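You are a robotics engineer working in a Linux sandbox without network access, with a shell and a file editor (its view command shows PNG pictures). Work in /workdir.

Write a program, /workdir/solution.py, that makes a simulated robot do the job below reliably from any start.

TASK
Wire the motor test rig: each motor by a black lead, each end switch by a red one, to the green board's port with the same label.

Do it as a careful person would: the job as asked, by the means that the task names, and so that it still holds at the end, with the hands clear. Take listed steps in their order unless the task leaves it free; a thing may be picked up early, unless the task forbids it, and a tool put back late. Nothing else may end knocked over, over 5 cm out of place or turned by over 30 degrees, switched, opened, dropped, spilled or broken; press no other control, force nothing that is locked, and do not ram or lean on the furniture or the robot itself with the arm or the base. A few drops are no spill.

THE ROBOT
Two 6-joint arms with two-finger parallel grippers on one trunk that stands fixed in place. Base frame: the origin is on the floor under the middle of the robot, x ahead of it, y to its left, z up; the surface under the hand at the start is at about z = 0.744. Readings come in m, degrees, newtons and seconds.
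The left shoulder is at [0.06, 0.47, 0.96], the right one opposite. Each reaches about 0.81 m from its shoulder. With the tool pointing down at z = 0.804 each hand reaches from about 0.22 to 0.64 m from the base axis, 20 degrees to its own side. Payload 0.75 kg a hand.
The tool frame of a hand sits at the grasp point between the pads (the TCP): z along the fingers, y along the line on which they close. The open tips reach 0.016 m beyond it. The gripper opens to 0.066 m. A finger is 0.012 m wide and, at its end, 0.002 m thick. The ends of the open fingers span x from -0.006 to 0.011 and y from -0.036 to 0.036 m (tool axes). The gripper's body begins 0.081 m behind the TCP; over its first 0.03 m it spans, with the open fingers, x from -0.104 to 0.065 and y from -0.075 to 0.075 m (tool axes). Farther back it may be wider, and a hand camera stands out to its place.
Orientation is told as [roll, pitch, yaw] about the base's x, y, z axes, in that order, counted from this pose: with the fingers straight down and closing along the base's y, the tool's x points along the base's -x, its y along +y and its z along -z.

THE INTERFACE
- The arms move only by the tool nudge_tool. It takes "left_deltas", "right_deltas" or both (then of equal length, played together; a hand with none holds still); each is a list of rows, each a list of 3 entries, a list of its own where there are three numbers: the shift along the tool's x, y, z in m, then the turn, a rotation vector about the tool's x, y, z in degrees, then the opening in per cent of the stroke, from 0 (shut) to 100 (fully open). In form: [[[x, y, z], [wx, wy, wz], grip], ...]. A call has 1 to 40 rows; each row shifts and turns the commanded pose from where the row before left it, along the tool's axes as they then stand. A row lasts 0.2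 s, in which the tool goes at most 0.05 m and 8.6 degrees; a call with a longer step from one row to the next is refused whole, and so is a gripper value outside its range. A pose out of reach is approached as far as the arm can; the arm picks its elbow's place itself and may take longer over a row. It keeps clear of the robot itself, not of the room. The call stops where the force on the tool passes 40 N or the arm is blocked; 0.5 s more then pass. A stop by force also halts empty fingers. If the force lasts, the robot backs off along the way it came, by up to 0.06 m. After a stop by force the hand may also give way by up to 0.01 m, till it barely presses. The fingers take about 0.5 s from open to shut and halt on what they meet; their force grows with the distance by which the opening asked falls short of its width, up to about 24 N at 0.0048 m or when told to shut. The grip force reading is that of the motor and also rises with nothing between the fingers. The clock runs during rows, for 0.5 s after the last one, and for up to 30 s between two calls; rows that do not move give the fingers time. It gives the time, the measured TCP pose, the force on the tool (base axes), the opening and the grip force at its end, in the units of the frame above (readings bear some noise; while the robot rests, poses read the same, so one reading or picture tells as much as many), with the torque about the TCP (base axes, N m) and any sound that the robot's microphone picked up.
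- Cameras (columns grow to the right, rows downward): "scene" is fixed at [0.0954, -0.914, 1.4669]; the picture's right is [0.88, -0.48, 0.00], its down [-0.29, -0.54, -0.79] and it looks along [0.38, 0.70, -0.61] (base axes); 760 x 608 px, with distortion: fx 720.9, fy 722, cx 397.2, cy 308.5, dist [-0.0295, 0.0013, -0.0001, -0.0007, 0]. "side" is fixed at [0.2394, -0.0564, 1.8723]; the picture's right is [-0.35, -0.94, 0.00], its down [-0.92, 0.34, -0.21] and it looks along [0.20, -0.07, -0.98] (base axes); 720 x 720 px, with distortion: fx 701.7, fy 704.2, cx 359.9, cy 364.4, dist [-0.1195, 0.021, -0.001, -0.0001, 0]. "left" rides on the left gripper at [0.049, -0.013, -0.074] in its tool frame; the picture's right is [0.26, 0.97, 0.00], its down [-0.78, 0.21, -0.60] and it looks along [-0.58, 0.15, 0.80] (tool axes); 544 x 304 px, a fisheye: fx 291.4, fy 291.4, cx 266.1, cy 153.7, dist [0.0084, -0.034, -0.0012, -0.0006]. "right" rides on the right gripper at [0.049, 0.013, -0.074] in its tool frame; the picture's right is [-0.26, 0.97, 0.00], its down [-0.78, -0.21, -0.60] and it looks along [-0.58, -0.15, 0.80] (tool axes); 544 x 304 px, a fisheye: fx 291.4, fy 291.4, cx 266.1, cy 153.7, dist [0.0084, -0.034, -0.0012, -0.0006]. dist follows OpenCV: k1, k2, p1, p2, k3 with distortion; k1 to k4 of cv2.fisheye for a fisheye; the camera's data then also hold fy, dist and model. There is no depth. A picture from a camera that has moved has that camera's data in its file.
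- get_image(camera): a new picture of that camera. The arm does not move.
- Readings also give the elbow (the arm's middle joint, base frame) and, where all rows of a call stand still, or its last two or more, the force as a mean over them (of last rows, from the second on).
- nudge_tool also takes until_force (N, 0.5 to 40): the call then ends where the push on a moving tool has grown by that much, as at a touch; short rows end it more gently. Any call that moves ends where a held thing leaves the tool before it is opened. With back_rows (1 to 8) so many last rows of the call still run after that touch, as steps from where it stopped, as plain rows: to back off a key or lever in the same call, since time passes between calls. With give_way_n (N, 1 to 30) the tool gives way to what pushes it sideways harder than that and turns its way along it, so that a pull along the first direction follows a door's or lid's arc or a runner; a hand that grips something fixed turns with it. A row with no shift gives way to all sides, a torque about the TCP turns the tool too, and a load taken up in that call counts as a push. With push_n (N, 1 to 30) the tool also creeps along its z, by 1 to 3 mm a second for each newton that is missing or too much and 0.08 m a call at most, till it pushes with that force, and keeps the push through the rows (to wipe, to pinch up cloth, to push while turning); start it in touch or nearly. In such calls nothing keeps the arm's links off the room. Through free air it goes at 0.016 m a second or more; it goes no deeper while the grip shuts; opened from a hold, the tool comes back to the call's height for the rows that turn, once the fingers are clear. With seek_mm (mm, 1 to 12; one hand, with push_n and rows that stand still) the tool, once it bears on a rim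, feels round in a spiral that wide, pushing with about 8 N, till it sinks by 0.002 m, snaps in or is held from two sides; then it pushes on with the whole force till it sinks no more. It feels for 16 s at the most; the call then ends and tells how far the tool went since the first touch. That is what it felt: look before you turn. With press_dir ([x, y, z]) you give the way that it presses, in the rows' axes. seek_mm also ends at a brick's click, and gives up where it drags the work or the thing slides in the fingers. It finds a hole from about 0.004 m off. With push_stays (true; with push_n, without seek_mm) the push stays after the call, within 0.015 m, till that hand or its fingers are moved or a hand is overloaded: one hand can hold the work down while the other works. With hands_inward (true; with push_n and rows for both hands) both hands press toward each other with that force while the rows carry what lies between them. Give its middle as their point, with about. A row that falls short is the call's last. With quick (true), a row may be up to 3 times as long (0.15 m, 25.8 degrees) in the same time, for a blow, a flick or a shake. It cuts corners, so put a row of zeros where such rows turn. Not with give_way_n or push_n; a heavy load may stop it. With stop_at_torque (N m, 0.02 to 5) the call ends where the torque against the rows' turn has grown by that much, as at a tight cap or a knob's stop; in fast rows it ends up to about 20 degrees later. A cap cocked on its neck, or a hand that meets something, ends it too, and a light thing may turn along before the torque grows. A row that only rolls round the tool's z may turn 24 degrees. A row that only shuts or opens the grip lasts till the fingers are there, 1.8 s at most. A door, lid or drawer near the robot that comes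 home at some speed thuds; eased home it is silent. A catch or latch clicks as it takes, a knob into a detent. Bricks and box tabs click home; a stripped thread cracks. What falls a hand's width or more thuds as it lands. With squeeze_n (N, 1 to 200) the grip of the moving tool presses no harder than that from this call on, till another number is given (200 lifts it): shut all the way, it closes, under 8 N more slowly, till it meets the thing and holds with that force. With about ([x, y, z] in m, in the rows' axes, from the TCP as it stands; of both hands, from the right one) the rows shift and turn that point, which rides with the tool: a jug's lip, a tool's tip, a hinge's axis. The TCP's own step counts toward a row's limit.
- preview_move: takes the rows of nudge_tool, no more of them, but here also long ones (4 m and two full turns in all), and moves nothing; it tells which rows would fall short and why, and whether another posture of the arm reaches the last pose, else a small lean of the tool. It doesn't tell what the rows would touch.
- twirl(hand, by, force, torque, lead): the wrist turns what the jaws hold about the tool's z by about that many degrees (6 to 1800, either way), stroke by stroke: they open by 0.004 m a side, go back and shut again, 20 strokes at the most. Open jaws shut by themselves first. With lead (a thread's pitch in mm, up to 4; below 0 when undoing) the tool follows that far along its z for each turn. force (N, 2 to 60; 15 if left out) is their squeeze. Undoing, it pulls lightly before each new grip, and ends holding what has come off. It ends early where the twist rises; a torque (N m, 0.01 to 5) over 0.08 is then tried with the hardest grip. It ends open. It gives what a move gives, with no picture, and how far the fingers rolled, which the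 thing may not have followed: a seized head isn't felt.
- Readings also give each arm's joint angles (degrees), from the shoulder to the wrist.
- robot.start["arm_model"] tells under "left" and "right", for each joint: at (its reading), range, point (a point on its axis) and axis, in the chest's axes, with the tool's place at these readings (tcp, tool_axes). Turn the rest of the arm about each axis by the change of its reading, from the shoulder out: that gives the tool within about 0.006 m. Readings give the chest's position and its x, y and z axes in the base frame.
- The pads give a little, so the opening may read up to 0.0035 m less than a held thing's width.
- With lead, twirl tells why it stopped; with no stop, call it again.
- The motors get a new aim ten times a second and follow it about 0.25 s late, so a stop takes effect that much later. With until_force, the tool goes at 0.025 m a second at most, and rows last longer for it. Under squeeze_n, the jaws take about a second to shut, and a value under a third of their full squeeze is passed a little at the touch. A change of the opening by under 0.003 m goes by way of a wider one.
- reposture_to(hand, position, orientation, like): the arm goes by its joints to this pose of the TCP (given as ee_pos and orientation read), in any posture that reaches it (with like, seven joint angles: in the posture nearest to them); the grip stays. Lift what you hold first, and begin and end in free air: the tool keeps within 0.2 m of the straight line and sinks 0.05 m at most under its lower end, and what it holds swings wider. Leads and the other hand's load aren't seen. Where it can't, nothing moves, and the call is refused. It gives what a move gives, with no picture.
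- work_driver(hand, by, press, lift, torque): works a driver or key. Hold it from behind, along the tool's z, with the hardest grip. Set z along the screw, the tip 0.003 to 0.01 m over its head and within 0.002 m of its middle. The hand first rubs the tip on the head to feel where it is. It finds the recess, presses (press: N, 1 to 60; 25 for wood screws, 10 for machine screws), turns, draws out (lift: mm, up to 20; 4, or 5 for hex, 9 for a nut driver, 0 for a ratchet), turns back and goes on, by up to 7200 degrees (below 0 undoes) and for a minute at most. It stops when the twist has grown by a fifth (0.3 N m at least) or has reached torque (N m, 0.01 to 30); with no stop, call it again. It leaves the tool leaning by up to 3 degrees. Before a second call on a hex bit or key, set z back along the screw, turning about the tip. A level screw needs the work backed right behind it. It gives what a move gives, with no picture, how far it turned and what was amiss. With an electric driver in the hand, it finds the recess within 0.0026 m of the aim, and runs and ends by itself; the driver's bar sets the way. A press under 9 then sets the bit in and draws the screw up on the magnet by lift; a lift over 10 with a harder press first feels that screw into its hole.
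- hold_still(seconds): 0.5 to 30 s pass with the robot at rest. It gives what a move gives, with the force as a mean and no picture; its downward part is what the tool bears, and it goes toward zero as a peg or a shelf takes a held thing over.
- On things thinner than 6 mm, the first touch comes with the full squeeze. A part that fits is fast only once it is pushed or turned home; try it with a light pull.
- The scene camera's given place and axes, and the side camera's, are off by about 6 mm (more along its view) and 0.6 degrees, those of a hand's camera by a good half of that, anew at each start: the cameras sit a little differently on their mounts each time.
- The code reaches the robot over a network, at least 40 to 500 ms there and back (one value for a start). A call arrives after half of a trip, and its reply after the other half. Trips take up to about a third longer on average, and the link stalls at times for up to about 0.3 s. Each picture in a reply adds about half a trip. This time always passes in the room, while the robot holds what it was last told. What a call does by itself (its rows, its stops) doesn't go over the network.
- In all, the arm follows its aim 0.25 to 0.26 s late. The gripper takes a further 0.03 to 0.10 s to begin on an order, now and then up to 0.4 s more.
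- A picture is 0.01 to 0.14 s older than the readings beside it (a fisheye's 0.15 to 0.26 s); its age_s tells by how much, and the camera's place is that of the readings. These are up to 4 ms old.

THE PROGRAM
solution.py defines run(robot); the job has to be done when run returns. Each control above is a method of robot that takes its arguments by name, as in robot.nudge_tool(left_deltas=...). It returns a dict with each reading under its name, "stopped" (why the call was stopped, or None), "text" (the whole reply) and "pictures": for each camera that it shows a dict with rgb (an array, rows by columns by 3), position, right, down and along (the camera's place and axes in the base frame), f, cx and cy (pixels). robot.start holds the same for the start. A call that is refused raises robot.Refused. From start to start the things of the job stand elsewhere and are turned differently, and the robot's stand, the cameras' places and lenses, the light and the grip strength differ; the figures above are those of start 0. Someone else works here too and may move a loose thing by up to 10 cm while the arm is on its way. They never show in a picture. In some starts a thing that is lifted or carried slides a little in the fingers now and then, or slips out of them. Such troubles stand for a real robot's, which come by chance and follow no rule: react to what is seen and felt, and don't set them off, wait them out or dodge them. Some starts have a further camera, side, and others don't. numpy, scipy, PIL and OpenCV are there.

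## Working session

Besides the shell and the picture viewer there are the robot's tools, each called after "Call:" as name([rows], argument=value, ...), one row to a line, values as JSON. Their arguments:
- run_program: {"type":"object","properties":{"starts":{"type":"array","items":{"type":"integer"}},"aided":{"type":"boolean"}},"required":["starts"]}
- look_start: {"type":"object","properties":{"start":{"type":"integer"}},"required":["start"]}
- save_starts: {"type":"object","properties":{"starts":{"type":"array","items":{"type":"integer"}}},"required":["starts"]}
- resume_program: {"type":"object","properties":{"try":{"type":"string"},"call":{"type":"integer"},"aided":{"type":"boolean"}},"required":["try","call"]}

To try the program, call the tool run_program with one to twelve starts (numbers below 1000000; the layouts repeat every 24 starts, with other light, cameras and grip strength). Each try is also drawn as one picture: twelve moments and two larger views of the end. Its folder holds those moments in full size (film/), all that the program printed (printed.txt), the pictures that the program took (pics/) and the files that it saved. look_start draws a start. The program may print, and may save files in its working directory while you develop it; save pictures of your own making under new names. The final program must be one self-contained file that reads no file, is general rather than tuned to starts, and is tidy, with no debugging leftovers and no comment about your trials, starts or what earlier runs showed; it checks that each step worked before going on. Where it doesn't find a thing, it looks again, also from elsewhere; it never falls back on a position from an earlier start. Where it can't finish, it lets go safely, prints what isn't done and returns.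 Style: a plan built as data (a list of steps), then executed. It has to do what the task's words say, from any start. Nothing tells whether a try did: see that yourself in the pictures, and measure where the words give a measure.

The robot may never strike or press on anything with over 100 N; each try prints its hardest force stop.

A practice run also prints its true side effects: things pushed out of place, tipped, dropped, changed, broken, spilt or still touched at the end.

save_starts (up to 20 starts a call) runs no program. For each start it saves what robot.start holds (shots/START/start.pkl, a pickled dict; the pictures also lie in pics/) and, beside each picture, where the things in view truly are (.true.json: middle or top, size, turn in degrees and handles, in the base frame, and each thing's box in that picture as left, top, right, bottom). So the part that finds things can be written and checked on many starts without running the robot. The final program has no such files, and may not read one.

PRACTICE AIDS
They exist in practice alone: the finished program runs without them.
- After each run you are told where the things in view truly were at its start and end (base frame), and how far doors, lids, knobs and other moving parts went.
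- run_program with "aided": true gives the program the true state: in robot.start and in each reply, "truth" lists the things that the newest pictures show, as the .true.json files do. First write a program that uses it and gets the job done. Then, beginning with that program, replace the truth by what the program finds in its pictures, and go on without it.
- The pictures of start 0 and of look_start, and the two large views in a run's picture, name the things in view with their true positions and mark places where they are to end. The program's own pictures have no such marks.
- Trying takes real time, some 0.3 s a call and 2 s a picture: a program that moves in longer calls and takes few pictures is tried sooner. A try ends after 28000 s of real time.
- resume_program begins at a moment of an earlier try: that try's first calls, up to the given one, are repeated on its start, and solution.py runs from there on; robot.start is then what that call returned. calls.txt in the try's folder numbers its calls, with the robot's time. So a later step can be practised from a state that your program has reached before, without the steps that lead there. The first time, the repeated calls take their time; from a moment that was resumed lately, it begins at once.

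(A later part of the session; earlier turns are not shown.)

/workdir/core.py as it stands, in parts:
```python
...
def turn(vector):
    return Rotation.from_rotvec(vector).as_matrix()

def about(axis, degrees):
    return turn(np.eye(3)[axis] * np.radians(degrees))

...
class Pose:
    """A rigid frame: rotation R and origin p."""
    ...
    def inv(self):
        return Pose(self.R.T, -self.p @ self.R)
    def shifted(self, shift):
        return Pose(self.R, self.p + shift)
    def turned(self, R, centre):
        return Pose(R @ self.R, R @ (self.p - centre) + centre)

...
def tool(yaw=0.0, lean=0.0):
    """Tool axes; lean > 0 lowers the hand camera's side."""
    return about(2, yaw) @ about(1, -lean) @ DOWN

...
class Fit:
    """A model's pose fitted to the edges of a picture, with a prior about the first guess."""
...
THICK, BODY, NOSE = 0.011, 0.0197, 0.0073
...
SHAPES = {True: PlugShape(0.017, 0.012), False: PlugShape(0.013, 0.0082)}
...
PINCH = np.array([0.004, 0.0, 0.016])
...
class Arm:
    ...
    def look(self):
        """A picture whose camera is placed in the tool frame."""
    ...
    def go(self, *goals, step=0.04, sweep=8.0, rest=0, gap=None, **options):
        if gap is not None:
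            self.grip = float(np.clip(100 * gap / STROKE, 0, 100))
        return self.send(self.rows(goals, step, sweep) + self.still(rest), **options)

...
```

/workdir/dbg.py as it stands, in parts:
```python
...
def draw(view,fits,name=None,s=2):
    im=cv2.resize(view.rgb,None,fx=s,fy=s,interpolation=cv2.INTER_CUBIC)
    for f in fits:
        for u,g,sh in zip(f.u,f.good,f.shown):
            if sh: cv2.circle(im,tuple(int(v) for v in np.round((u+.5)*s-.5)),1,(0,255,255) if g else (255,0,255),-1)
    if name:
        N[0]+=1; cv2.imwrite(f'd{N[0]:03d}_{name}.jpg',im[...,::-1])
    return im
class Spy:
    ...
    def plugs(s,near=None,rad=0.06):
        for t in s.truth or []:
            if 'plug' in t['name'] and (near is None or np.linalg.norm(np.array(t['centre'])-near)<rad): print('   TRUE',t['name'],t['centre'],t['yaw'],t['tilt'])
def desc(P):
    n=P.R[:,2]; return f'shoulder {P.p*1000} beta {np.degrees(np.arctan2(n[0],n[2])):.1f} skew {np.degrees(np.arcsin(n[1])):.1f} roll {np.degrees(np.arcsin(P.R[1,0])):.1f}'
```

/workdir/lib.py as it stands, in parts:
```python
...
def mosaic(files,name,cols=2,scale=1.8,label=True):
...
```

```bash
cd /workdir; cat core.py; cat dbg.py; cat lib.py
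```

```text
import numpy as np, cv2
from scipy.spatial.transform import Rotation

UP = np.array([0.0, 0.0, 1.0])
TABLE_Z = 0.74

def unit(v):
    v = np.asarray(v, float)
    return v / (np.linalg.norm(v, axis=-1, keepdims=True) + 1e-12)

def turn(vector):
    return Rotation.from_rotvec(vector).as_matrix()

def about(axis, degrees):
    return turn(np.eye(3)[axis] * np.radians(degrees))

def rotvec(R):
    return Rotation.from_matrix(R).as_rotvec()

def angle(a, b):
    return float(np.degrees(np.arccos(np.clip(unit(a) @ unit(b), -1, 1))))

class Pose:
    """A rigid frame: rotation R and origin p."""
    def __init__(self, R=np.eye(3), p=(0, 0, 0)):
        self.R, self.p = np.array(R, float), np.array(p, float)
    def __matmul__(self, other):
        return Pose(self.R @ other.R, self(other.p))
    def __call__(self, points):
        return np.asarray(points) @ self.R.T + self.p
    @property
    def inv(self):
        return Pose(self.R.T, -self.p @ self.R)
    def shifted(self, shift):
        return Pose(self.R, self.p + shift)
    def turned(self, R, centre):
        return Pose(R @ self.R, R @ (self.p - centre) + centre)

DOWN = np.diag([-1.0, 1.0, -1.0])
def tool(yaw=0.0, lean=0.0):
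    """Tool axes; lean > 0 lowers the hand camera's side."""
    return about(2, yaw) @ about(1, -lean) @ DOWN

# ---------------------------------------------------------------- pictures
class View:
    def __init__(self, picture):
        self.rgb = picture["rgb"]
        self.img = cv2.GaussianBlur(self.rgb.astype(np.float32), (0, 0), 0.7)
        u, _, v = np.linalg.svd(np.column_stack([picture["right"], picture["down"], picture["along"]]))
        self.pose = Pose(u @ v, picture["position"])
        self.f = np.array([picture["f"], picture.get("fy", picture["f"])])
        self.c = np.array([picture["cx"], picture["cy"]])
        self.k = np.r_[picture.get("dist", []), np.zeros(5)]
        self.fisheye = picture.get("model") == "fisheye"
        self.size = np.array(self.rgb.shape[1::-1])
        self.blocked = np.zeros(self.rgb.shape[:2], np.float32)

    def project(self, points):
        q, k = (np.asarray(points) - self.pose.p) @ self.pose.R, self.k
        r = np.hypot(q[..., 0], q[..., 1]) + 1e-12
        t = np.arctan2(r, q[..., 2])
        if self.fisheye:
            s = np.minimum(t, 1.15) ** 2
            xy = q[..., :2] * (t * (1 + s * (k[0] + s * (k[1] + s * (k[2] + s * k[3])))) / r)[..., None]
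        else:
            xy = q[..., :2] * (np.tan(np.minimum(t, 1.0)) / r)[..., None]
            a, b = xy[..., 0], xy[..., 1]
            s = a * a + b * b
            xy = xy * (1 + s * (k[0] + s * (k[1] + s * k[4])))[..., None] + np.stack(
                [2 * k[2] * a * b + k[3] * (s + 2 * a * a), k[2] * (s + 2 * b * b) + 2 * k[3] * a * b], -1)
        return xy * self.f + self.c

    def rays(self, uv):
        xy, k = (np.asarray(uv, float) - self.c) / self.f, self.k
        seen = np.linalg.norm(xy, axis=-1) + 1e-12
        t = seen
        for _ in range(10):
            s = t * t
            t = seen / (1 + s * (k[0] + s * (k[1] + (s * (k[2] + s * k[3]) if self.fisheye else 0))))
        t = t if self.fisheye else np.arctan(t)
        return np.concatenate([xy * (np.sin(t) / seen)[..., None], np.cos(t)[..., None]], -1) @ self.pose.R.T

    def on_plane(self, uv, z):
        d = self.rays(uv)
        return self.pose.p + d * ((z - self.pose.p[2]) / np.minimum(d[..., 2], -1e-3))[..., None]

    def sample(self, uv, image=None):
        image = self.img if image is None else image
        m = np.asarray(uv, np.float32)
        out = cv2.remap(image, m.reshape(m.shape[0], -1, 2), None, cv2.INTER_LINEAR, borderMode=cv2.BORDER_REPLICATE)
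        return out.reshape(m.shape[:-1] + image.shape[2:])

    def shows(self, uv, margin=3):
        inside = np.all((uv > margin) & (uv < self.size - 1 - margin), -1)
        if self.fisheye:
            inside &= np.linalg.norm((uv - self.c) / self.f, axis=-1) < 1.02
        return inside & (self.sample(uv, self.blocked) < 0.01)


def find_edges(view, points, tangents, outward, colours, reach):
    """Seeks each model edge across its direction; gives pixel, normal, offset, shown and found."""
    u = view.project(points)
    t = view.project(points + 1e-4 * tangents) - u
    n = unit(np.stack([-t[:, 1], t[:, 0]], 1))
    n *= np.where(np.sum(n * (view.project(points + 1e-4 * outward) - u), 1) < 0, -1, 1)[:, None]
    s = np.arange(-reach - 1.5, reach + 1.51, 0.5)
    profile = view.sample(u[:, None] + s[None, :, None] * n[:, None])
    step, s = profile[:, :-2] - profile[:, 2:], s[1:-1]
    g = np.where(colours.any(1)[:, None], np.einsum("nsc,nc->ns", step, colours), np.linalg.norm(step, axis=2))
    peak = (g[:, 1:-1] >= g[:, :-2]) & (g[:, 1:-1] > g[:, 2:]) & (g[:, 1:-1] > 4)
    score = np.where(peak, np.maximum(g[:, 1:-1], 0) ** 0.4 * np.exp(-0.5 * (s[1:-1] / reach) ** 2), 0)
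    i, j = np.arange(len(u)), score.argmax(1) + 1
    a, b, c = g[i, j - 1], g[i, j], g[i, j + 1]
    offset = s[j] + 0.25 * (a - c) / np.minimum(a - 2 * b + c, -1e-6)
    shown = view.shows(u)
    found = shown & peak.any(1)
    return u, n, np.where(found, offset, 0), shown, found


class Fit:
    """A model's pose fitted to the edges of a picture, with a prior about the first guess."""
    def __init__(self, view, model, pose, spread, reaches, centre=None, axes=np.eye(3)):
        centre = pose.p if centre is None else centre
        both = np.kron(np.eye(2), axes)
        prior = both @ np.diag(1 / np.r_[spread[:3], np.radians(spread[3:])] ** 2) @ both.T
        moved = np.zeros(6)
        for reach in reaches:
            E = model(pose.inv(view.pose.p))
            P = pose(E[:, :3])
            u, n, offset, shown, found = find_edges(view, P, E[:, 3:6] @ pose.R.T, E[:, 6:9] @ pose.R.T, E[:, 9:12], reach)
            G = np.stack([np.sum((view.project(P + 1e-5 * e) - u) * n, 1) / 1e-5 for e in np.eye(3)], 1)
            J = np.hstack([G, np.cross(P - centre, G)])
            step = np.zeros(6)
            for scale in reach * np.array([1, 0.7, 0.5, 0.4, 0.4]):
                w = found / (1 + ((offset - J @ step) / scale) ** 2) ** 2 / max(reach / 2, 1) ** 2
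                H = J.T @ (J * w[:, None]) + prior
                step = np.linalg.solve(H, J.T @ (w * offset) - prior @ moved)
            pose = pose.turned(turn(step[3:]), centre).shifted(step[:3])
            centre, moved = centre + step[:3], moved + step
        self.pose, self.moved, self.u, self.shown, self.edges = pose, moved, u, shown, E
        self.good = found & (np.abs(offset - J @ step) < 0.8)
        self.count = int(self.good.sum())
        self.share = self.count / max(shown.sum(), 1)
        self.doubt = np.sqrt(np.diag(np.linalg.inv(H)))
        self.strain = float(moved @ prior @ moved)


def edge(a, b, outward, colour, count, inset=0.05):
    a, b = np.asarray(a, float), np.asarray(b, float)
    s = inset + (1 - 2 * inset) * (np.arange(count) + 0.5) / count
    return np.hstack([a + s[:, None] * (b - a), np.tile(np.r_[unit(b - a), outward, colour], (count, 1))])

# ---------------------------------------------------------------- the rig
COLOURS = dict(wood=(190, 150, 90), board=(35, 90, 45), white=(215, 210, 195), red=(180, 50, 40), green=(60, 145, 65),
               blue=(55, 90, 155), yellow=(200, 150, 40), table=(115, 125, 130), dark=(40, 40, 40), grey=(120, 120, 115))
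PLANK_Z, BOARD_Z = 0.009, 0.0168
BOARD_PORTS = [(-0.030, y, 0.0276) for y in (0.06, 0.02, -0.02, -0.06)] + [(0.0411, y, 0.0276) for y in (0.05, -0.05)]
PART_PORTS = [(-0.0191, y, 0.0618) for y in (0.285, 0.215, -0.215, -0.285)] + [(-0.025, y, 0.0258) for y in (0.142, -0.142)]
PORTS = np.array(BOARD_PORTS + PART_PORTS)
WIDE = np.array([1, 1, 1, 1, 0, 0] * 2, bool)
LABELS = np.array([(-0.053, y, BOARD_Z, 0.018, 0.030) for _, y, _ in BOARD_PORTS[:4]]
                  + [(0.0192, y, BOARD_Z, 0.018, 0.056) for _, y, _ in BOARD_PORTS[4:]]
                  + [(-0.057, y, PLANK_Z, 0.018, 0.04 if abs(y) > 0.2 else 0.06) for _, y, _ in PART_PORTS])
LABEL_COLOURS = "red green blue yellow red green red blue green yellow green red".split()
# Boxes standing on the table: middle x, middle y, top z, size x, size y.
SOLIDS = np.array([(0, 0, PLANK_Z, 0.159, 0.659), (0, 0, BOARD_Z, 0.135, 0.19)]
                  + [(*p, 0.019, 0.022 if wide else 0.019) for p, wide in zip(PORTS, WIDE)]
                  + [(-0.007, y, 0.025, 0.015, 0.015) for _, y, _ in BOARD_PORTS[:4]]
                  + [box for _, y, _ in PART_PORTS[:4] for box in ((-0.009, y, 0.051, 0.044, 0.043), (0.014, y, 0.056, 0.004, 0.05), (0.027, y, 0.038, 0.024, 0.015))]
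                  + [(0.009, y, 0.019, 0.02, 0.022) for _, y, _ in PART_PORTS[4:]])

def outline(x, y, z, a, b, inside, outside, counts):
    colour = unit(np.subtract(COLOURS[inside], COLOURS[outside]))
    corners = [np.array([x + i * a / 2, y + j * b / 2, z]) for i, j in ((1, 1), (-1, 1), (-1, -1), (1, -1))]
    return np.vstack([edge(corners[i], corners[(i + 1) % 4], out, colour, counts[i % 2])
                      for i, out in enumerate(((0, 1, 0), (-1, 0, 0), (0, -1, 0), (1, 0, 0)))])

def rig_edges():
    parts = [outline(0, 0, PLANK_Z, 0.1588, 0.6586, "wood", "table", (16, 70)), outline(0, 0, BOARD_Z, 0.135, 0.1898, "board", "wood", (16, 24))]
    for i, (port, wide) in enumerate(zip(PORTS, WIDE)):
        parts.append(outline(*port, 0.019, 0.022 if wide else 0.019, "white", "grey", (5, 6)))
        parts.append(outline(*port, 0.0065, 0.0137 if wide else 0.0096, "dark", "white", (2, 4)))
        parts.append(outline(*LABELS[i], LABEL_COLOURS[i], "board" if i < 6 else "wood", (4, 8)))
    parts += [outline(-0.013, y, 0.011, 0.055, 0.038, "red", "wood", (10, 5)) for _, y, _ in PART_PORTS[4:]]
    return np.vstack(parts)

RIG_EDGES = rig_edges()

def unhidden(points, eye, solids=SOLIDS):
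    half = np.column_stack([solids[:, 3:] / 2 - 5e-4, solids[:, 2] - 5e-4])
    middle = np.column_stack([solids[:, :2], np.zeros(len(solids))])
    d = (eye - points)[:, None] + 1e-12
    a, b = (middle - half - points[:, None]) / d, (middle + half - points[:, None]) / d
    return ~(np.maximum(a, b).min(-1) > np.maximum(np.minimum(a, b).max(-1), 0)).any(1)

def rig_model(eye):
    return RIG_EDGES[unhidden(RIG_EDGES[:, :3], eye)]

# ---------------------------------------------------------------- plugs
THICK, BODY, NOSE = 0.011, 0.0197, 0.0073
WARM = unit([1.0, 0.6, 0.25])

class PlugShape:
    """Origin at the shoulder, x through the thickness, y across the width, z along the nose."""
    def __init__(self, width, nose_width):
        self.width = width
        half = np.array([THICK, width, BODY]) / 2
        signs = np.array([(a, b, c) for a in (-1, 1) for b in (-1, 1) for c in (-1, 1)])
        self.half, self.middle = half, np.array([0, 0, -BODY / 2])
        self.body = np.vstack([signs * (half - 0.0003 * (1 - e)) for e in np.eye(3)]) + self.middle
        self.nose = np.vstack([np.column_stack([signs[::2, :2] * (np.array([0.005, nose_width]) / 2 - inset), np.full(4, z)])
                               for inset, z in ((0, 0), (0, NOSE - 0.0015), (0.001, NOSE))])

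    def __call__(self, eye):
        ahead = unit(-eye)
        side = unit(np.cross(ahead, [0.3, 0.5, 0.8]))
        basis = np.column_stack([side, np.cross(ahead, side)]) * np.linalg.norm(eye)
        flat = lambda P: (P - eye) @ basis / ((P - eye) @ ahead)[..., None]
        parts = [V[cv2.convexHull((1000 * flat(V)).astype(np.float32), returnPoints=False)[:, 0]] for V in (self.body, self.nose)]
        out = []
        for own, other in (parts, parts[::-1]):
            rim = flat(other)
            normal = unit((np.roll(rim, -1, 0) - rim)[:, ::-1] * [1, -1])
            normal *= np.sign(np.sum(normal * (rim - rim.mean(0)), 1))[:, None]
            lengths = np.linalg.norm(flat(own) - flat(np.roll(own, -1, 0)), axis=1)
            for a, b, length in zip(own, np.roll(own, -1, 0), lengths):
                if length > 0.0013:
                    outward = unit(np.cross(b - a, a - eye))
                    E = edge(a, b, outward * np.sign(outward @ (a - own.mean(0))), WARM, int(length / 0.0012), 0.03)
                    out.append(E[np.sum((flat(E[:, :3])[:, None] - rim) * normal, 2).max(1) > 0.0005])
        facing = np.sign(eye - self.middle) * (np.abs(eye - self.middle) - self.half > 0.14 * np.linalg.norm(eye))
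        for i, j, k in ((0, 1, 2), (0, 2, 1), (1, 2, 0)):
            if facing[i] and facing[j]:
                along = np.eye(3)[k] * self.half[k]
                corner = self.middle + (self.half - 0.0001) * facing * (1 - np.eye(3)[k])
                out.append(edge(corner - along, corner + along, np.eye(3)[i], np.zeros(3), int(self.half[k] / 0.0007), 0.08))
        return np.vstack(out)

SHAPES = {True: PlugShape(0.017, 0.012), False: PlugShape(0.013, 0.0082)}

def lying(heading):
    """Axes of a plug that lies flat with its nose along the heading (radians)."""
    nose = np.array([np.cos(heading), np.sin(heading), 0])
    return np.column_stack([UP, np.cross(nose, UP), nose])

# ---------------------------------------------------------------- arms
SHOULDERS = {"left": np.array([0.06, 0.47, 0.96]), "right": np.array([0.06, -0.47, 0.96])}
UPPER, FORE, HAND = 0.3059, 0.3, 0.2
FLANGE = np.array([[0, 0, 1.0], [0, 1, 0], [-1, 0, 0]])
PINCH = np.array([0.004, 0.0, 0.016])
STROKE = 0.066

def joints_of(side, pose):
    w = pose.p - HAND * pose.R[:, 2] - SHOULDERS[side]
    d, azimuth = np.linalg.norm(w), np.degrees(np.arctan2(w[1], w[0]))
    rise = np.degrees(np.arcsin(w[2] / d))
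    upper = rise + np.degrees(np.arccos(np.clip((UPPER ** 2 + d * d - FORE ** 2) / (2 * UPPER * d), -1, 1)))
    fore = rise - np.degrees(np.arccos(np.clip((FORE ** 2 + d * d - UPPER ** 2) / (2 * FORE * d), -1, 1)))
    M = (about(2, azimuth) @ about(1, -fore)).T @ pose.R @ FLANGE.T
    wrist = np.degrees([np.arctan2(M[1, 0], -M[2, 0]), np.arccos(np.clip(M[0, 0], -1, 1)), np.arctan2(M[0, 1], M[0, 2])])
    return np.r_[azimuth, -upper, upper - fore, wrist]

def pose_of(side, q):
    A = about(2, q[0]) @ about(1, q[1])
    B = A @ about(1, q[2])
    R = B @ about(0, q[3]) @ about(1, q[4]) @ about(0, q[5]) @ FLANGE
    return Pose(R, SHOULDERS[side] + UPPER * A[:, 0] + FORE * B[:, 0] + HAND * R[:, 2])

def finger_edges(opening):
    y, dark = opening / 2, -unit([1, 1, 1])
    one = np.vstack([edge((-0.0006, y, 0.016), (-0.0188, y + 0.005, -0.034), (0, -1, 0), dark, 25, 0.02),
                     edge((-0.0006, y, 0.016), (0.0089, y, 0.016), (0, -1, 0), dark, 8),
                     edge((0.0089, y + 0.0033, 0.016), (0.0169, y + 0.0204, -0.024), (0.7, 0.7, 0), dark, 25, 0.02)])
    return np.vstack([one, one * ([1, -1, 1] * 3 + [1, 1, 1])])

FINGER_PARTS = [np.array(part) / 1000 for part in (
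    [(-0.6, 0, 16), (8.9, 0, 16), (8.9, 3.3, 16), (-0.6, 3.3, 16), (-24, 6.5, -48), (22, 6.5, -48), (22, 30, -48), (-24, 30, -48)],
    [(x, y, z) for x, z in ((22, -40), (29, -46), (30, -56), (10, -62)) for y in (5, 33)],
    [(x, y, z) for x in (-30, 20) for y in (7, 45) for z in (-55, -62)])]

class Arm:
    SLACK = np.array([0.3, 0.42, 0.5, 0.2, 0.12, 0.2])

    def __init__(self, robot, side):
        self.robot, self.side = robot, side
        self.note(robot.start)
        self.aim, self.grip, self.slack = self.read, 100.0, np.array([self.SLACK, -self.SLACK])
        s = 1 if side == "right" else -1
        u, _, v = np.linalg.svd(np.array([[-0.2553 * s, -0.777, -0.5755], [0.9669, -0.205 * s, -0.152 * s], [0, -0.595, 0.8036]]))
        self.told_mount = self.mount = Pose(u @ v, (0.049, 0.013 * s, -0.074))

    def note(self, reply):
        self.reply = reply
        R = Rotation.from_euler("xyz", reply[self.side + "_orientation"], degrees=True).as_matrix() @ DOWN
        self.read = Pose(R, reply[self.side + "_ee_pos"])
        self.opening, self.force = reply[self.side + "_opening"], np.array(reply[self.side + "_wrist_force"])

    def look(self):
        """A picture whose camera is placed in the tool frame."""
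        view = View(self.robot.get_image(camera=self.side)["pictures"][self.side])
        self.read = view.tool = view.pose @ self.told_mount.inv
        view.pose = self.mount
        view.fingers = np.zeros(view.blocked.shape, np.uint8)
        for s in (1, -1):
            for part in FINGER_PARTS:
                P = (part + [0, self.opening / 2, 0]) * [1, s, 1]
                P = np.vstack([(P[:, None] * k + P * (1 - k)).reshape(-1, 3) for k in (0.25, 0.5)])
                cv2.fillConvexPoly(view.fingers, cv2.convexHull(np.round(view.project(P)).astype(np.int32)), 1)
        return view

    def calibrate(self, view):
        edges = finger_edges(self.opening)
        fit = Fit(view, lambda eye: edges, Pose(), [0.003] * 3 + [0.25] * 3, (20, 20, 14, 10, 8, 5, 3, 2, 2), view.pose.p)
        if fit.share > 0.75:
            self.mount = view.pose = fit.pose.inv @ view.pose
        return fit

    def send(self, rows, **options):
        for i in range(0, len(rows), 40):
            self.note(self.robot.nudge_tool(**{self.side + "_deltas": rows[i:i + 40]}, **options))
            if self.reply["stopped"]:
                self.aim = self.read
                return False
        return True

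    def between(self, a, b, count):
        """Poses from a to b along a straight line, the wrist rolling within its range."""
        shares = np.arange(1, count + 1) / count
        poses = [Pose(a.R @ turn(s * rotvec(a.R.T @ b.R)), a.p + s * (b.p - a.p)) for s in shares]
        first, last = joints_of(self.side, a)[5], joints_of(self.side, b)[5]
        if abs(last - first) > 60:
            swing = unit(np.cross(a.R[:, 2], b.R[:, 2])) * np.radians(angle(a.R[:, 2], b.R[:, 2]))
            for i, s in enumerate(shares):
                pose = Pose(turn(s * swing) @ a.R, poses[i].p)
                poses[i] = Pose(pose.R @ about(2, first + s * (last - first) - joints_of(self.side, pose)[5]), pose.p)
        return poses

    def rows(self, goals, step=0.04, sweep=8.0):
        rows = []
        for goal in goals:
            count = max(1, int(np.ceil(np.linalg.norm(goal.p - self.aim.p) / step)))
            while True:
                poses = [self.aim] + self.between(self.aim, goal, count)
                steps = [a.inv @ b for a, b in zip(poses, poses[1:])]
                widest = max(np.degrees(np.linalg.norm(rotvec(s.R))) for s in steps)
                if widest <= sweep or count > 120:
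                    break
                count = max(count + 1, int(count * widest / sweep))
            rows += [[s.p.tolist(), np.degrees(rotvec(s.R)).tolist(), self.grip] for s in steps]
            self.aim = goal
        return rows

    def still(self, count):
        return [[[0, 0, 0], [0, 0, 0], self.grip]] * count

    def go(self, *goals, step=0.04, sweep=8.0, rest=0, gap=None, **options):
        if gap is not None:
            self.grip = float(np.clip(100 * gap / STROKE, 0, 100))
        return self.send(self.rows(goals, step, sweep) + self.still(rest), **options)

    def settle(self, goal, within=0.001, tries=4, **options):
        """Brings the measured pose to the goal, aiming each joint past it by its friction."""
        want = joints_of(self.side, goal)
        for _ in range(tries):
            now = joints_of(self.side, self.read)
            way = np.where(np.abs(want - now) > 0.06, np.sign(want - now), 0)
            lead = np.where(way > 0, self.slack[0], self.slack[1])
            aim = np.where(way != 0, want + lead, now + self.slack.mean(0))
            if not self.go(pose_of(self.side, aim), rest=1, **options):
                return False
            lag = aim - joints_of(self.side, self.read)
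            for row, sign in enumerate((1, -1)):
                self.slack[row] += 0.7 * (way == sign) * (np.clip(lag, -1.5, 1.5) - self.slack[row])
            self.slack = np.clip(self.slack, [[-0.1], [-1.5]], [[1.5], [0.1]])
            if np.linalg.norm(self.read(PINCH) - goal(PINCH)) < within:
                break
        return True
import numpy as np, cv2, pickle, time, os
from core import *
np.set_printoptions(precision=1,suppress=True,linewidth=200)
N=[0]
def draw(view,fits,name=None,s=2):
    im=cv2.resize(view.rgb,None,fx=s,fy=s,interpolation=cv2.INTER_CUBIC)
    for f in fits:
        for u,g,sh in zip(f.u,f.good,f.shown):
            if sh: cv2.circle(im,tuple(int(v) for v in np.round((u+.5)*s-.5)),1,(0,255,255) if g else (255,0,255),-1)
    if name:
        N[0]+=1; cv2.imwrite(f'd{N[0]:03d}_{name}.jpg',im[...,::-1])
    return im
class Spy:
    def __init__(s,robot,quiet=False): s.robot=robot; s.start=robot.start; s.Refused=robot.Refused; s.n=0; s.truth=None; s.quiet=quiet
    def __getattr__(s,name):
        def f(**k):
            t=time.time(); r=getattr(s.robot,name)(**k); s.n+=1; s.truth=r.get('truth') or s.truth
            if name=='nudge_tool' and not s.quiet:
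                h='left' if 'left_deltas' in k else 'right'
                ex={a:b for a,b in r.items() if not a.startswith(('left','right','chest')) and a not in('stopped','text','t','truth','pictures')}
                print(f' #{s.n}',h[0],len(k[h+'_deltas']),{a:b for a,b in k.items() if 'deltas' not in a} or '',r[h+'_ee_pos'],r[h+'_orientation'],'F',r[h+'_wrist_force'],'op',r[h+'_opening'],r[h+'_grip_force'],'t',r['t'],r['stopped'] or '',ex or '')
            return r
        return f
    def plugs(s,near=None,rad=0.06):
        for t in s.truth or []:
            if 'plug' in t['name'] and (near is None or np.linalg.norm(np.array(t['centre'])-near)<rad): print('   TRUE',t['name'],t['centre'],t['yaw'],t['tilt'])
def desc(P):
    n=P.R[:,2]; return f'shoulder {P.p*1000} beta {np.degrees(np.arctan2(n[0],n[2])):.1f} skew {np.degrees(np.arcsin(n[1])):.1f} roll {np.degrees(np.arcsin(P.R[1,0])):.1f}'
import pickle, json, numpy as np, cv2
def load(s): return pickle.load(open(f'/workdir/shots/{s}/start.pkl','rb'))
def save(n,rgb): cv2.imwrite(f'/workdir/v/{n}.png',rgb[...,::-1])
import glob,os
def mosaic(files,name,cols=2,scale=1.8,label=True):
    ims=[]
    for f in files:
        im=cv2.imread(f) if isinstance(f,str) else f[...,::-1].copy()
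        im=cv2.resize(im,None,fx=scale,fy=scale,interpolation=cv2.INTER_CUBIC if scale>1 else cv2.INTER_AREA)
        if label and isinstance(f,str): cv2.putText(im,os.path.basename(f)[:-4],(4,16),0,0.55,(0,255,255),1)
        ims.append(im)
    H=max(i.shape[0] for i in ims);W=max(i.shape[1] for i in ims)
    ims=[np.pad(i,((0,H-i.shape[0]),(0,W-i.shape[1]),(0,0))) for i in ims]
    while len(ims)%cols: ims.append(np.zeros_like(ims[0]))
    cv2.imwrite(f'/workdir/v/{name}.png',np.vstack([np.hstack(ims[i:i+cols]) for i in range(0,len(ims),cols)]))
from scipy.spatial.transform import Rotation as Rot
R0=np.diag([-1.,1,-1])
def ori(rpy): return Rot.from_euler('xyz',rpy,degrees=True).as_matrix()@R0
def loadpic(f):
    d=json.load(open(f[:-4]+'.json')); d['rgb']=cv2.imread(f)[...,::-1].copy(); return d
def camR(c): return np.array([c['right'],c['down'],c['along']],float).T
def proj(c,P):
    q=(np.asarray(P,float)-np.array(c['position']))@camR(c); k=c['dist']
    if c['model']=='fisheye':
        r=np.hypot(q[...,0],q[...,1])+1e-12; t=np.arctan2(r,q[...,2]); td=t*(1+k[0]*t**2+k[1]*t**4+k[2]*t**6+k[3]*t**8)
        x,y=q[...,0]/r*td,q[...,1]/r*td
    else:
        a,b=q[...,0]/q[...,2],q[...,1]/q[...,2]; r2=a*a+b*b; s=1+k[0]*r2+k[1]*r2**2+k[4]*r2**3
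        x=a*s+2*k[2]*a*b+k[3]*(r2+2*a*a); y=b*s+k[2]*(r2+2*b*b)+2*k[3]*a*b
    return np.stack([c['f']*x+c['cx'],c['fy']*y+c['cy']],-1)
def warp(c,P):
    uv=proj(c,P).astype(np.float32); return cv2.remap(c['rgb'],uv[...,0],uv[...,1],cv2.INTER_CUBIC)
```

```bash
cd /workdir; ls runs/006_start0; cat runs/006_start0/printed.txt | cut -c1-260; python -c "
from lib import *
import glob
mosaic(sorted(glob.glob('runs/006_start0/d0*.jpg')),'m',cols=3,scale=0.6)"
```

```text
calls.txt
d001_over.jpg
d002_high.jpg
d003_low.jpg
d004_light.jpg
d005_piv.jpg
d006_piv.jpg
d007_piv.jpg
d008_hard.jpg
d009_up.jpg
film
film.png
pics
printed.txt
solution.py
 #1 r 5  [0.3591, -0.2967, 0.8534] [0.7, -10.5, 0.7] F [1.6, 1.5, -1.0] op 0.016 24.3 t 47.3  
over 0.63 shoulder [10.7 -0.3 18.5] beta 57.6 skew -0.1 roll -0.1 rig 168 0.96 [0.2 0.3 0.2] [ 322.4 -179.7  742.9] nose in rig [  23.8 -116.9   87.7] [-72.2  -1.3 -69.2]
   TRUE motor plug [0.358, -0.297, 0.838] 91.0 47
 #3 r 4  [0.4223, -0.2945, 0.7978] [1.9, -19.3, 0.2] F [-2.2, -0.9, 1.5] op 0.016 24.2 t 49.2  
 #4 r 2  [0.4244, -0.2976, 0.7928] [1.7, -19.3, 0.2] F [-0.2, 0.2, 0.8] op 0.016 24.0 t 50.3  
high 0.69 shoulder [11.2 -0.2 17.9] beta 60.6 skew 0.2 roll 0.1 rig 19 1.00 [0.6 4.  4. ] [ 324.6 -179.5  743.8] nose in rig [  91.1 -118.6   26.7] [-64.8   0.4 -76.1]
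   TRUE motor plug [0.424, -0.296, 0.777] 91.0 39
 #6 r 2  [0.4176, -0.2972, 0.7705] [1.2, -19.3, 0.1] F [0.3, 0.8, 0.3] op 0.016 24.0 t 52.0  
 #7 r 2  [0.4178, -0.2981, 0.7692] [1.4, -18.9, 0.0] F [-2.0, -0.5, 1.6] op 0.016 23.5 t 53.0  
 #8 r 2  [0.4225, -0.2986, 0.776] [1.6, -19.9, -0.1] F [0.2, -0.7, -1.7] op 0.016 24.0 t 54.1  
low 0.78 shoulder [11.2 -0.3 18.1] beta 60.0 skew 0.4 roll 0.9 rig 30 1.00 [0.8 4.  3.9] [ 324.6 -179.6  743.8] nose in rig [  89.7 -119.6    9.5] [-63.2   1.  -77.5]
   TRUE motor plug [0.423, -0.296, 0.76] 91.0 38
 #10 r 3 {'squeeze_n': 4} [0.4225, -0.2984, 0.7765] [1.7, -19.6, -0.3] F [-0.4, 0.6, -1.0] op 0.0166 5.1 t 55.8  
light 0.77 shoulder [11.3 -0.2 17.7] beta 58.9 skew -0.1 roll 1.0 rig 27 1.00 [0.8 4.  3.9] [ 324.6 -179.6  743.8] nose in rig [  89.5 -119.4   10.1] [-62.1   0.4 -78.4]
   TRUE motor plug [0.423, -0.296, 0.761] 91.0 38
 #12 r 2  [0.4157, -0.3002, 0.771] [1.4, -19.2, -0.4] F [0.1, 0.1, 0.2] op 0.0166 5.0 t 57.3  
goal [ 413.8 -299.8  772.8]
 #13 r 2  [0.4144, -0.2995, 0.7737] [1.1, -19.4, 0.0] F [3.4, 1.1, -1.9] op 0.0166 5.3 t 58.4  
piv 0.83 shoulder [11.  -0.3 18. ] beta 55.3 skew -0.7 roll 1.1 rig 43 1.00 [1.  4.  3.2] [ 323.8 -179.8  743.8] nose in rig [  82.7 -121.2    6.5] [-58.   -1.4 -81.5]
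   TRUE motor plug [0.415, -0.297, 0.758] 91.0 38
goal [ 410.9 -299.9  774.5]
 #15 r 2  [0.4127, -0.2989, 0.7755] [1.9, -19.3, -1.4] F [4.1, 0.8, -2.0] op 0.0165 5.3 t 59.9  
piv 0.86 shoulder [11.  -0.4 18.2] beta 54.6 skew -1.1 roll 1.1 rig 44 0.98 [1.  4.  3.2] [ 323.9 -179.6  743.5] nose in rig [  81.2 -120.3    8.1] [-57.4   0.  -81.9]
   TRUE motor plug [0.413, -0.297, 0.76] 90.0 38
goal [ 407.7 -299.9  775.4]
 #17 r 2  [0.4076, -0.2996, 0.7759] [1.2, -19.5, 0.0] F [3.1, 1.5, -0.3] op 0.0165 5.4 t 61.5  
piv 0.85 shoulder [11.  -0.4 18.2] beta 54.7 skew -1.3 roll 1.2 rig 46 0.96 [1.1 4.  3.4] [ 323.8 -179.7  743.3] nose in rig [  76.6 -121.3    8.4] [-57.4  -2.2 -81.9]
   TRUE motor plug [0.408, -0.297, 0.761] 91.0 38
 #19 r 3 {'squeeze_n': 200} [0.4074, -0.2996, 0.776] [1.2, -19.5, 0.0] F [2.3, 0.5, -0.3] op 0.0161 24.1 t 63.1  
hard 0.80 shoulder [10.9 -0.4 18.5] beta 55.0 skew -1.0 roll 1.6 rig 46 0.96 [1.1 4.  3.4] [ 323.9 -179.6  743.2] nose in rig [  76.5 -121.4    8.1] [-57.9  -1.7 -81.5]
   TRUE motor plug [0.408, -0.297, 0.761] 91.0 38
 #21 r 4  [0.4085, -0.2989, 0.821] [0.7, -18.5, 0.3] F [-0.7, 0.9, -3.0] op 0.0161 23.9 t 65.0  
up 0.62 shoulder [10.8 -0.3 18.1] beta 56.8 skew -0.6 roll 1.6 rig 23 1.00 [1.3 4.  4. ] [ 323.5 -179.4  743.1] nose in rig [  77.2 -119.9   54. ] [-61.7  -1.8 -78.7]
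   TRUE motor plug [0.409, -0.297, 0.806] 91.0 39
```

View /workdir/v/m.png

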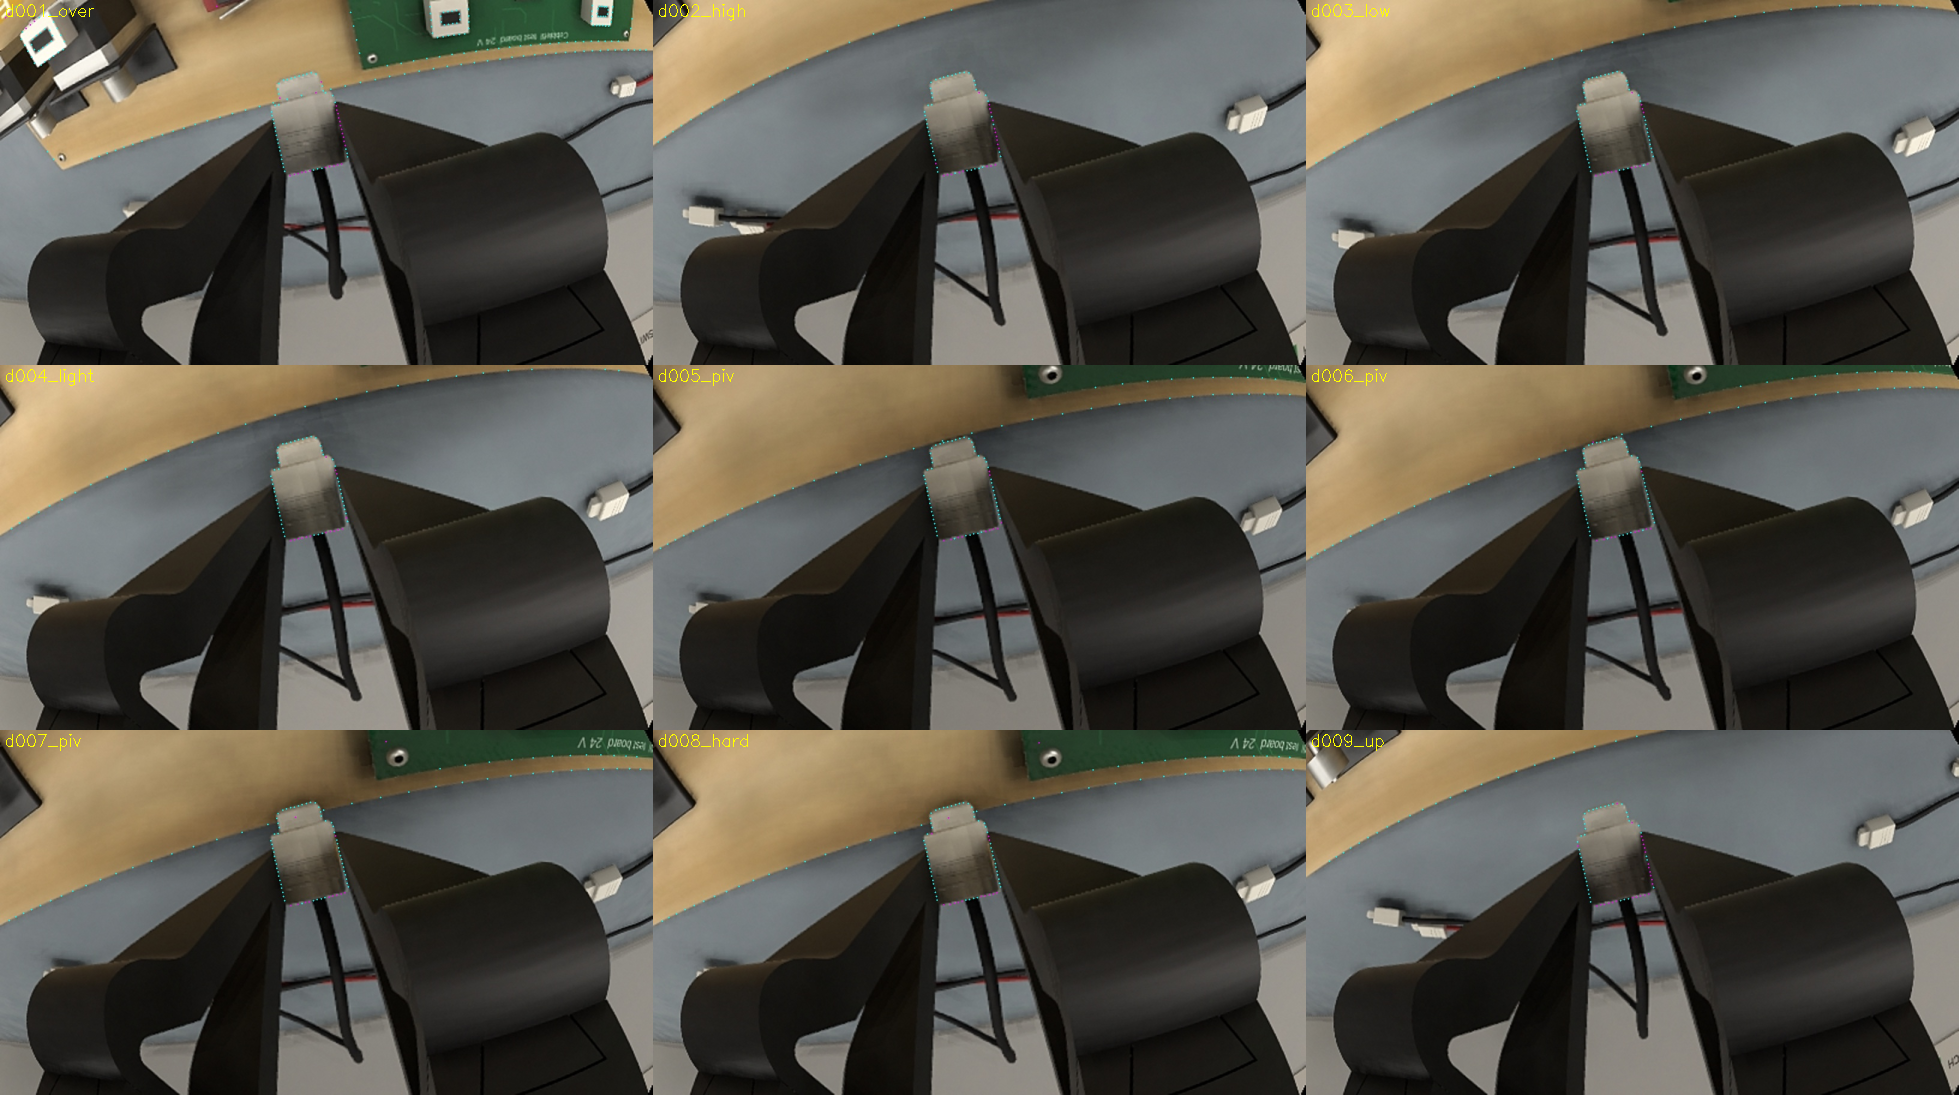

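View /workdir/start0/pics/000_scene.png

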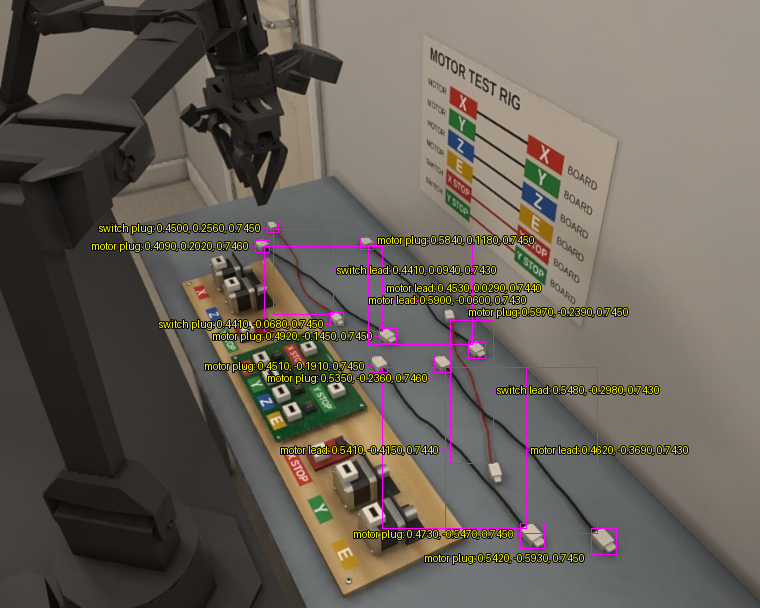

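```bash
cd /workdir; cat > solution.py <<'E'
import sys; sys.path.insert(0,'/workdir')
from dbg import *
def run(robot):
    r=Spy(robot); a=Arm(r,'right'); b=Arm(r,'left')
    a.mount=Pose(a.mount.R,[0.0473,0.0142,-0.0742]); a.grip=0
    held=Pose(about(1,58),[0.011,-0.0003,0.018])
    rig=Pose(about(2,0.2),[0.3225,-0.183,0.74])
    def see(tag):
        nonlocal held,rig
        v=a.look()
        fs=[Fit(v,SHAPES[True],held.turned(about(1,d),PINCH),[0.002,0.0005,0.002,1.5,15,1.5],(10,8,5,3,2,2),PINCH) for d in (0,-12,-24,-36)]
        f=max(fs,key=lambda f:f.count); held=f.pose
        v.blocked=cv2.dilate(v.fingers,np.ones((5,5))).astype(np.float32)
        g=Fit(v,rig_model,v.tool.inv@rig,[0.004]*3+[1.5]*3 if tag=='over' else [0.001]*3+[0.3]*3,(12,12,8,8,5,3,2,2),PINCH); rig=v.tool@g.pose
        draw(v,[f,g],tag); P=g.pose.inv@held
        print(tag,f'{f.share:.2f}',desc(held),'rig',g.count,f'{g.share:.2f}',g.doubt[:3]*1000,rig.p*1000,'nose in rig',P([0,0,NOSE])*1000,P.R[:,2]*100); r.plugs(a.read.p)
    a.go(Pose(tool(0,10),[0.36,-0.30,0.85]),rest=1); see('over')
    R=rig.R@tool(0,20); Y=-0.12
    def at(nose): return Pose(R,rig(nose)-R@held([0,0,NOSE]))
    a.go(at([0.092,Y,0.025]),rest=1)
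    a.go(at([0.090,Y,-0.004]),step=0.01,rest=2); see('low')
    a.go(at([0.078,Y,-0.004]),step=0.01,rest=2); see('corner')
    a.go(squeeze_n=4,rest=3); 
    start=a.aim
    nose=start(held([0,0,NOSE])); 
    b0=np.degrees(np.arctan2(held.R[0,2],held.R[2,2]))
    for k in (0.33,0.67,1,1.3):
        piv=start(PINCH); d=turn(rig.R[:,1]*np.radians(-(b0-20)*k))@(piv-nose)
        g=Pose(R,nose+d-R@PINCH); print('goal',g.p*1000)
        a.go(g,rest=2)
        see('piv')
    a.go(squeeze_n=200,rest=3); see('hard')
    a.go(a.aim.shifted([0.01,0,0.0]),a.aim.shifted([0.01,0,0.05]),rest=1); see('up')
    r.get_image(camera='scene')
E
```

```text
(no output)
```

Call:
resume_program(try="005_start0", call=38, aided=true)

```text
start 0: the program ran to its end; ended at 66 s after 21 calls; force stops 0; side effects: motor lead1 a is still touched; picture: runs/007_start0/film.png
truly, at the start (base frame, m): motor lead middle [0.453, 0.029, 0.744]; motor plug middle [0.409, 0.202, 0.746], turned 13.0 degrees; motor plug middle [0.492, -0.145, 0.745], turned 10.0 degrees; motor lead middle [0.462, -0.369, 0.743]; motor plug middle [0.451, -0.191, 0.745], turned 3.0 degrees; motor plug middle [0.473, -0.547, 0.745], turned 3.0 degrees; motor lead middle [0.59, -0.06, 0.743]; motor plug middle [0.584, 0.118, 0.745], turned 2.0 degrees; motor plug middle [0.597, -0.239, 0.745], turned 2.0 degrees; motor lead middle [0.541, -0.415, 0.744]; motor plug middle [0.535, -0.236, 0.746], turned 2.0 degrees; motor plug middle [0.542, -0.593, 0.745], turned 1.0 degrees; switch lead middle [0.441, 0.094, 0.743]; switch plug middle [0.45, 0.256, 0.745], turned -1.0 degrees; switch plug middle [0.441, -0.068, 0.745], turned 3.0 degrees; switch lead middle [0.548, -0.298, 0.743]
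truly, at the end (base frame, m): motor lead middle [0.453, 0.029, 0.744]; motor plug middle [0.409, 0.202, 0.746], turned 13.0 degrees; motor plug middle [0.492, -0.145, 0.745], turned 10.0 degrees; motor lead middle [0.505, -0.351, 0.785]; motor plug middle [0.415, -0.295, 0.796], turned 91.0 degrees; motor plug middle [0.465, -0.471, 0.749], turned -32.0 degrees; motor lead middle [0.59, -0.06, 0.743]; motor plug middle [0.584, 0.118, 0.745], turned 2.0 degrees; motor plug middle [0.597, -0.239, 0.745], turned 2.0 degrees; motor lead middle [0.541, -0.415, 0.744]; motor plug middle [0.535, -0.236, 0.745], turned 3.0 degrees; motor plug middle [0.542, -0.593, 0.745], turned 1.0 degrees; switch lead middle [0.441, 0.094, 0.743]; switch plug middle [0.45, 0.256, 0.745], turned -1.0 degrees; switch plug middle [0.441, -0.068, 0.745], turned 3.0 degrees; switch lead middle [0.549, -0.298, 0.743]
 -81.9]
   TRUE motor plug [0.422, -0.29, 0.755] 92.0 38
 #6 r 3  [0.4151, -0.2967, 0.7672] [1.9, -19.5, 0.1] F [2.5, 1.4, 0.2] op 0.016 24.3 t 53.0  
corner 0.57 shoulder [ 7.3 -0.6 22.8] beta 26.0 skew -2.0 roll 2.0 rig 40 0.93 [0.3 1.  0.9] [ 323.8 -179.9  744.2] nose in rig [  92.  -118.5   -4.6] [ -9.9  -2.4 -99.5]
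   TRUE motor plug [0.415, -0.294, 0.752] 91.0 38
 #8 r 3 {'squeeze_n': 4} [0.4146, -0.2966, 0.7672] [2.0, -19.5, -0.2] F [1.8, 1.1, -1.0] op 0.0168 5.1 t 54.9  
goal [ 410.8 -299.6  763.4]
 #9 r 3  [0.4145, -0.2967, 0.7672] [2.0, -19.5, -0.1] F [4.2, 0.2, -1.9] op 0.0167 4.9 t 56.1  
piv 0.62 shoulder [ 4.8 -0.6 22.4] beta 9.1 skew -3.3 roll 1.6 rig 42 0.95 [0.3 1.  0.9] [ 323.7 -179.9  744.3] nose in rig [  95.8 -118.2   -3.3] [ 19.3  -4.2 -98. ]
   TRUE motor plug [0.414, -0.294, 0.752] 91.0 38
goal [ 410.3 -299.6  763.4]
 #11 r 3  [0.4144, -0.2966, 0.7672] [2.1, -19.5, -0.1] F [4.4, 1.1, -2.4] op 0.0167 5.1 t 58.0  
piv 0.59 shoulder [ 5.4 -0.6 21.9] beta 9.9 skew -3.6 roll 1.4 rig 42 0.95 [0.3 1.  0.9] [ 323.6 -179.9  744.3] nose in rig [  94.9 -118.2   -3.1] [ 17.8  -4.7 -98.3]
   TRUE motor plug [0.414, -0.294, 0.752] 91.0 38
goal [ 409.8 -299.7  763.5]
 #13 r 3  [0.4141, -0.2966, 0.7675] [2.1, -19.6, -0.1] F [4.1, 1.4, -1.7] op 0.0167 5.3 t 59.8  
piv 0.61 shoulder [ 5.6 -0.6 21.4] beta 9.7 skew -3.9 roll 1.1 rig 42 0.95 [0.3 1.  0.9] [ 323.4 -179.9  744.3] nose in rig [  94.3 -118.3   -2.6] [ 18.3  -5.1 -98.2]
   TRUE motor plug [0.414, -0.294, 0.752] 91.0 37
goal [ 409.3 -299.7  763.5]
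 #15 r 3  [0.414, -0.2966, 0.7675] [2.1, -19.7, 0.1] F [4.8, 0.5, -1.2] op 0.0167 5.4 t 61.7  
piv 0.66 shoulder [ 5.8 -0.6 21. ] beta 9.6 skew -3.9 roll 1.1 rig 41 0.93 [0.3 1.  0.9] [ 323.4 -179.9  744.3] nose in rig [  94.  -118.3   -2.4] [ 18.5  -5.1 -98.1]
   TRUE motor plug [0.414, -0.294, 0.752] 91.0 36
 #17 r 3 {'squeeze_n': 200} [0.4138, -0.2966, 0.7674] [2.3, -19.8, -0.1] F [3.5, 0.4, -0.5] op 0.0159 23.8 t 63.6  
hard 0.67 shoulder [ 5.3 -0.7 21.2] beta 8.4 skew -3.8 roll 1.7 rig 42 0.95 [0.3 1.  0.9] [ 323.3 -179.9  744.3] nose in rig [  94.7 -118.2   -2.4] [ 20.8  -4.7 -97.7]
   TRUE motor plug [0.414, -0.294, 0.752] 91.0 36
 #19 r 4  [0.4144, -0.2971, 0.8114] [1.4, -18.7, 0.3] F [0.1, -0.1, -2.0] op 0.0159 23.8 t 65.6  
up 0.75 shoulder [ 1.5 -0.3 22.6] beta -28.6 skew -4.6 roll -0.4 rig 23 1.00 [0.3 1.  1. ] [ 323.4 -179.6  744.4] nose in rig [ 103.1 -118.1   43.5] [ 74.   -7.  -66.8]
   TRUE motor plug [0.415, -0.295, 0.796] 91.0 37
```

```bash
cd /workdir; cat > solution.py <<'E'
import sys; sys.path.insert(0,'/workdir')
from dbg import *
def run(robot):
    r=Spy(robot); a=Arm(r,'right'); b=Arm(r,'left')
    a.mount=Pose(a.mount.R,[0.0473,0.0142,-0.0742]); a.grip=0
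    held=Pose(about(1,58),[0.011,-0.0003,0.018])
    rig=Pose(about(2,0.2),[0.3225,-0.180,0.743])
    def see(tag):
        v=a.look(); r.plugs(a.read.p)
    a.go(Pose(tool(0,10),[0.40,-0.30,0.85]),rest=1)
    R=rig.R@tool(0,20); Y=-0.12
    def at(nose): return Pose(R,rig(nose)-R@held([0,0,NOSE]))
    a.go(at([0.088,Y,0.025]),rest=1)
    a.go(at([0.086,Y,-0.001]),step=0.01,rest=2); see('low')
    a.go(at([0.072,Y,-0.001]),step=0.01,rest=2); see('corner')
    a.go(squeeze_n=4,rest=3); 
    start=a.aim
    for dx,dz in((3,2),(6,3.5),(9,4.5),(12,5),(15,5),(18,5),(21,5)):
        a.go(start.shifted([-dx/1000,0,dz/1000]),rest=2); print('aim',a.aim.p*1000)
        see('piv')
    a.go(squeeze_n=200,rest=3); see('hard')
    a.go(a.aim.shifted([0.015,0,0.0]),a.aim.shifted([0.015,0,0.05]),rest=1); see('up')
    r.get_image(camera='scene')
E
```

```text
(no output)
```

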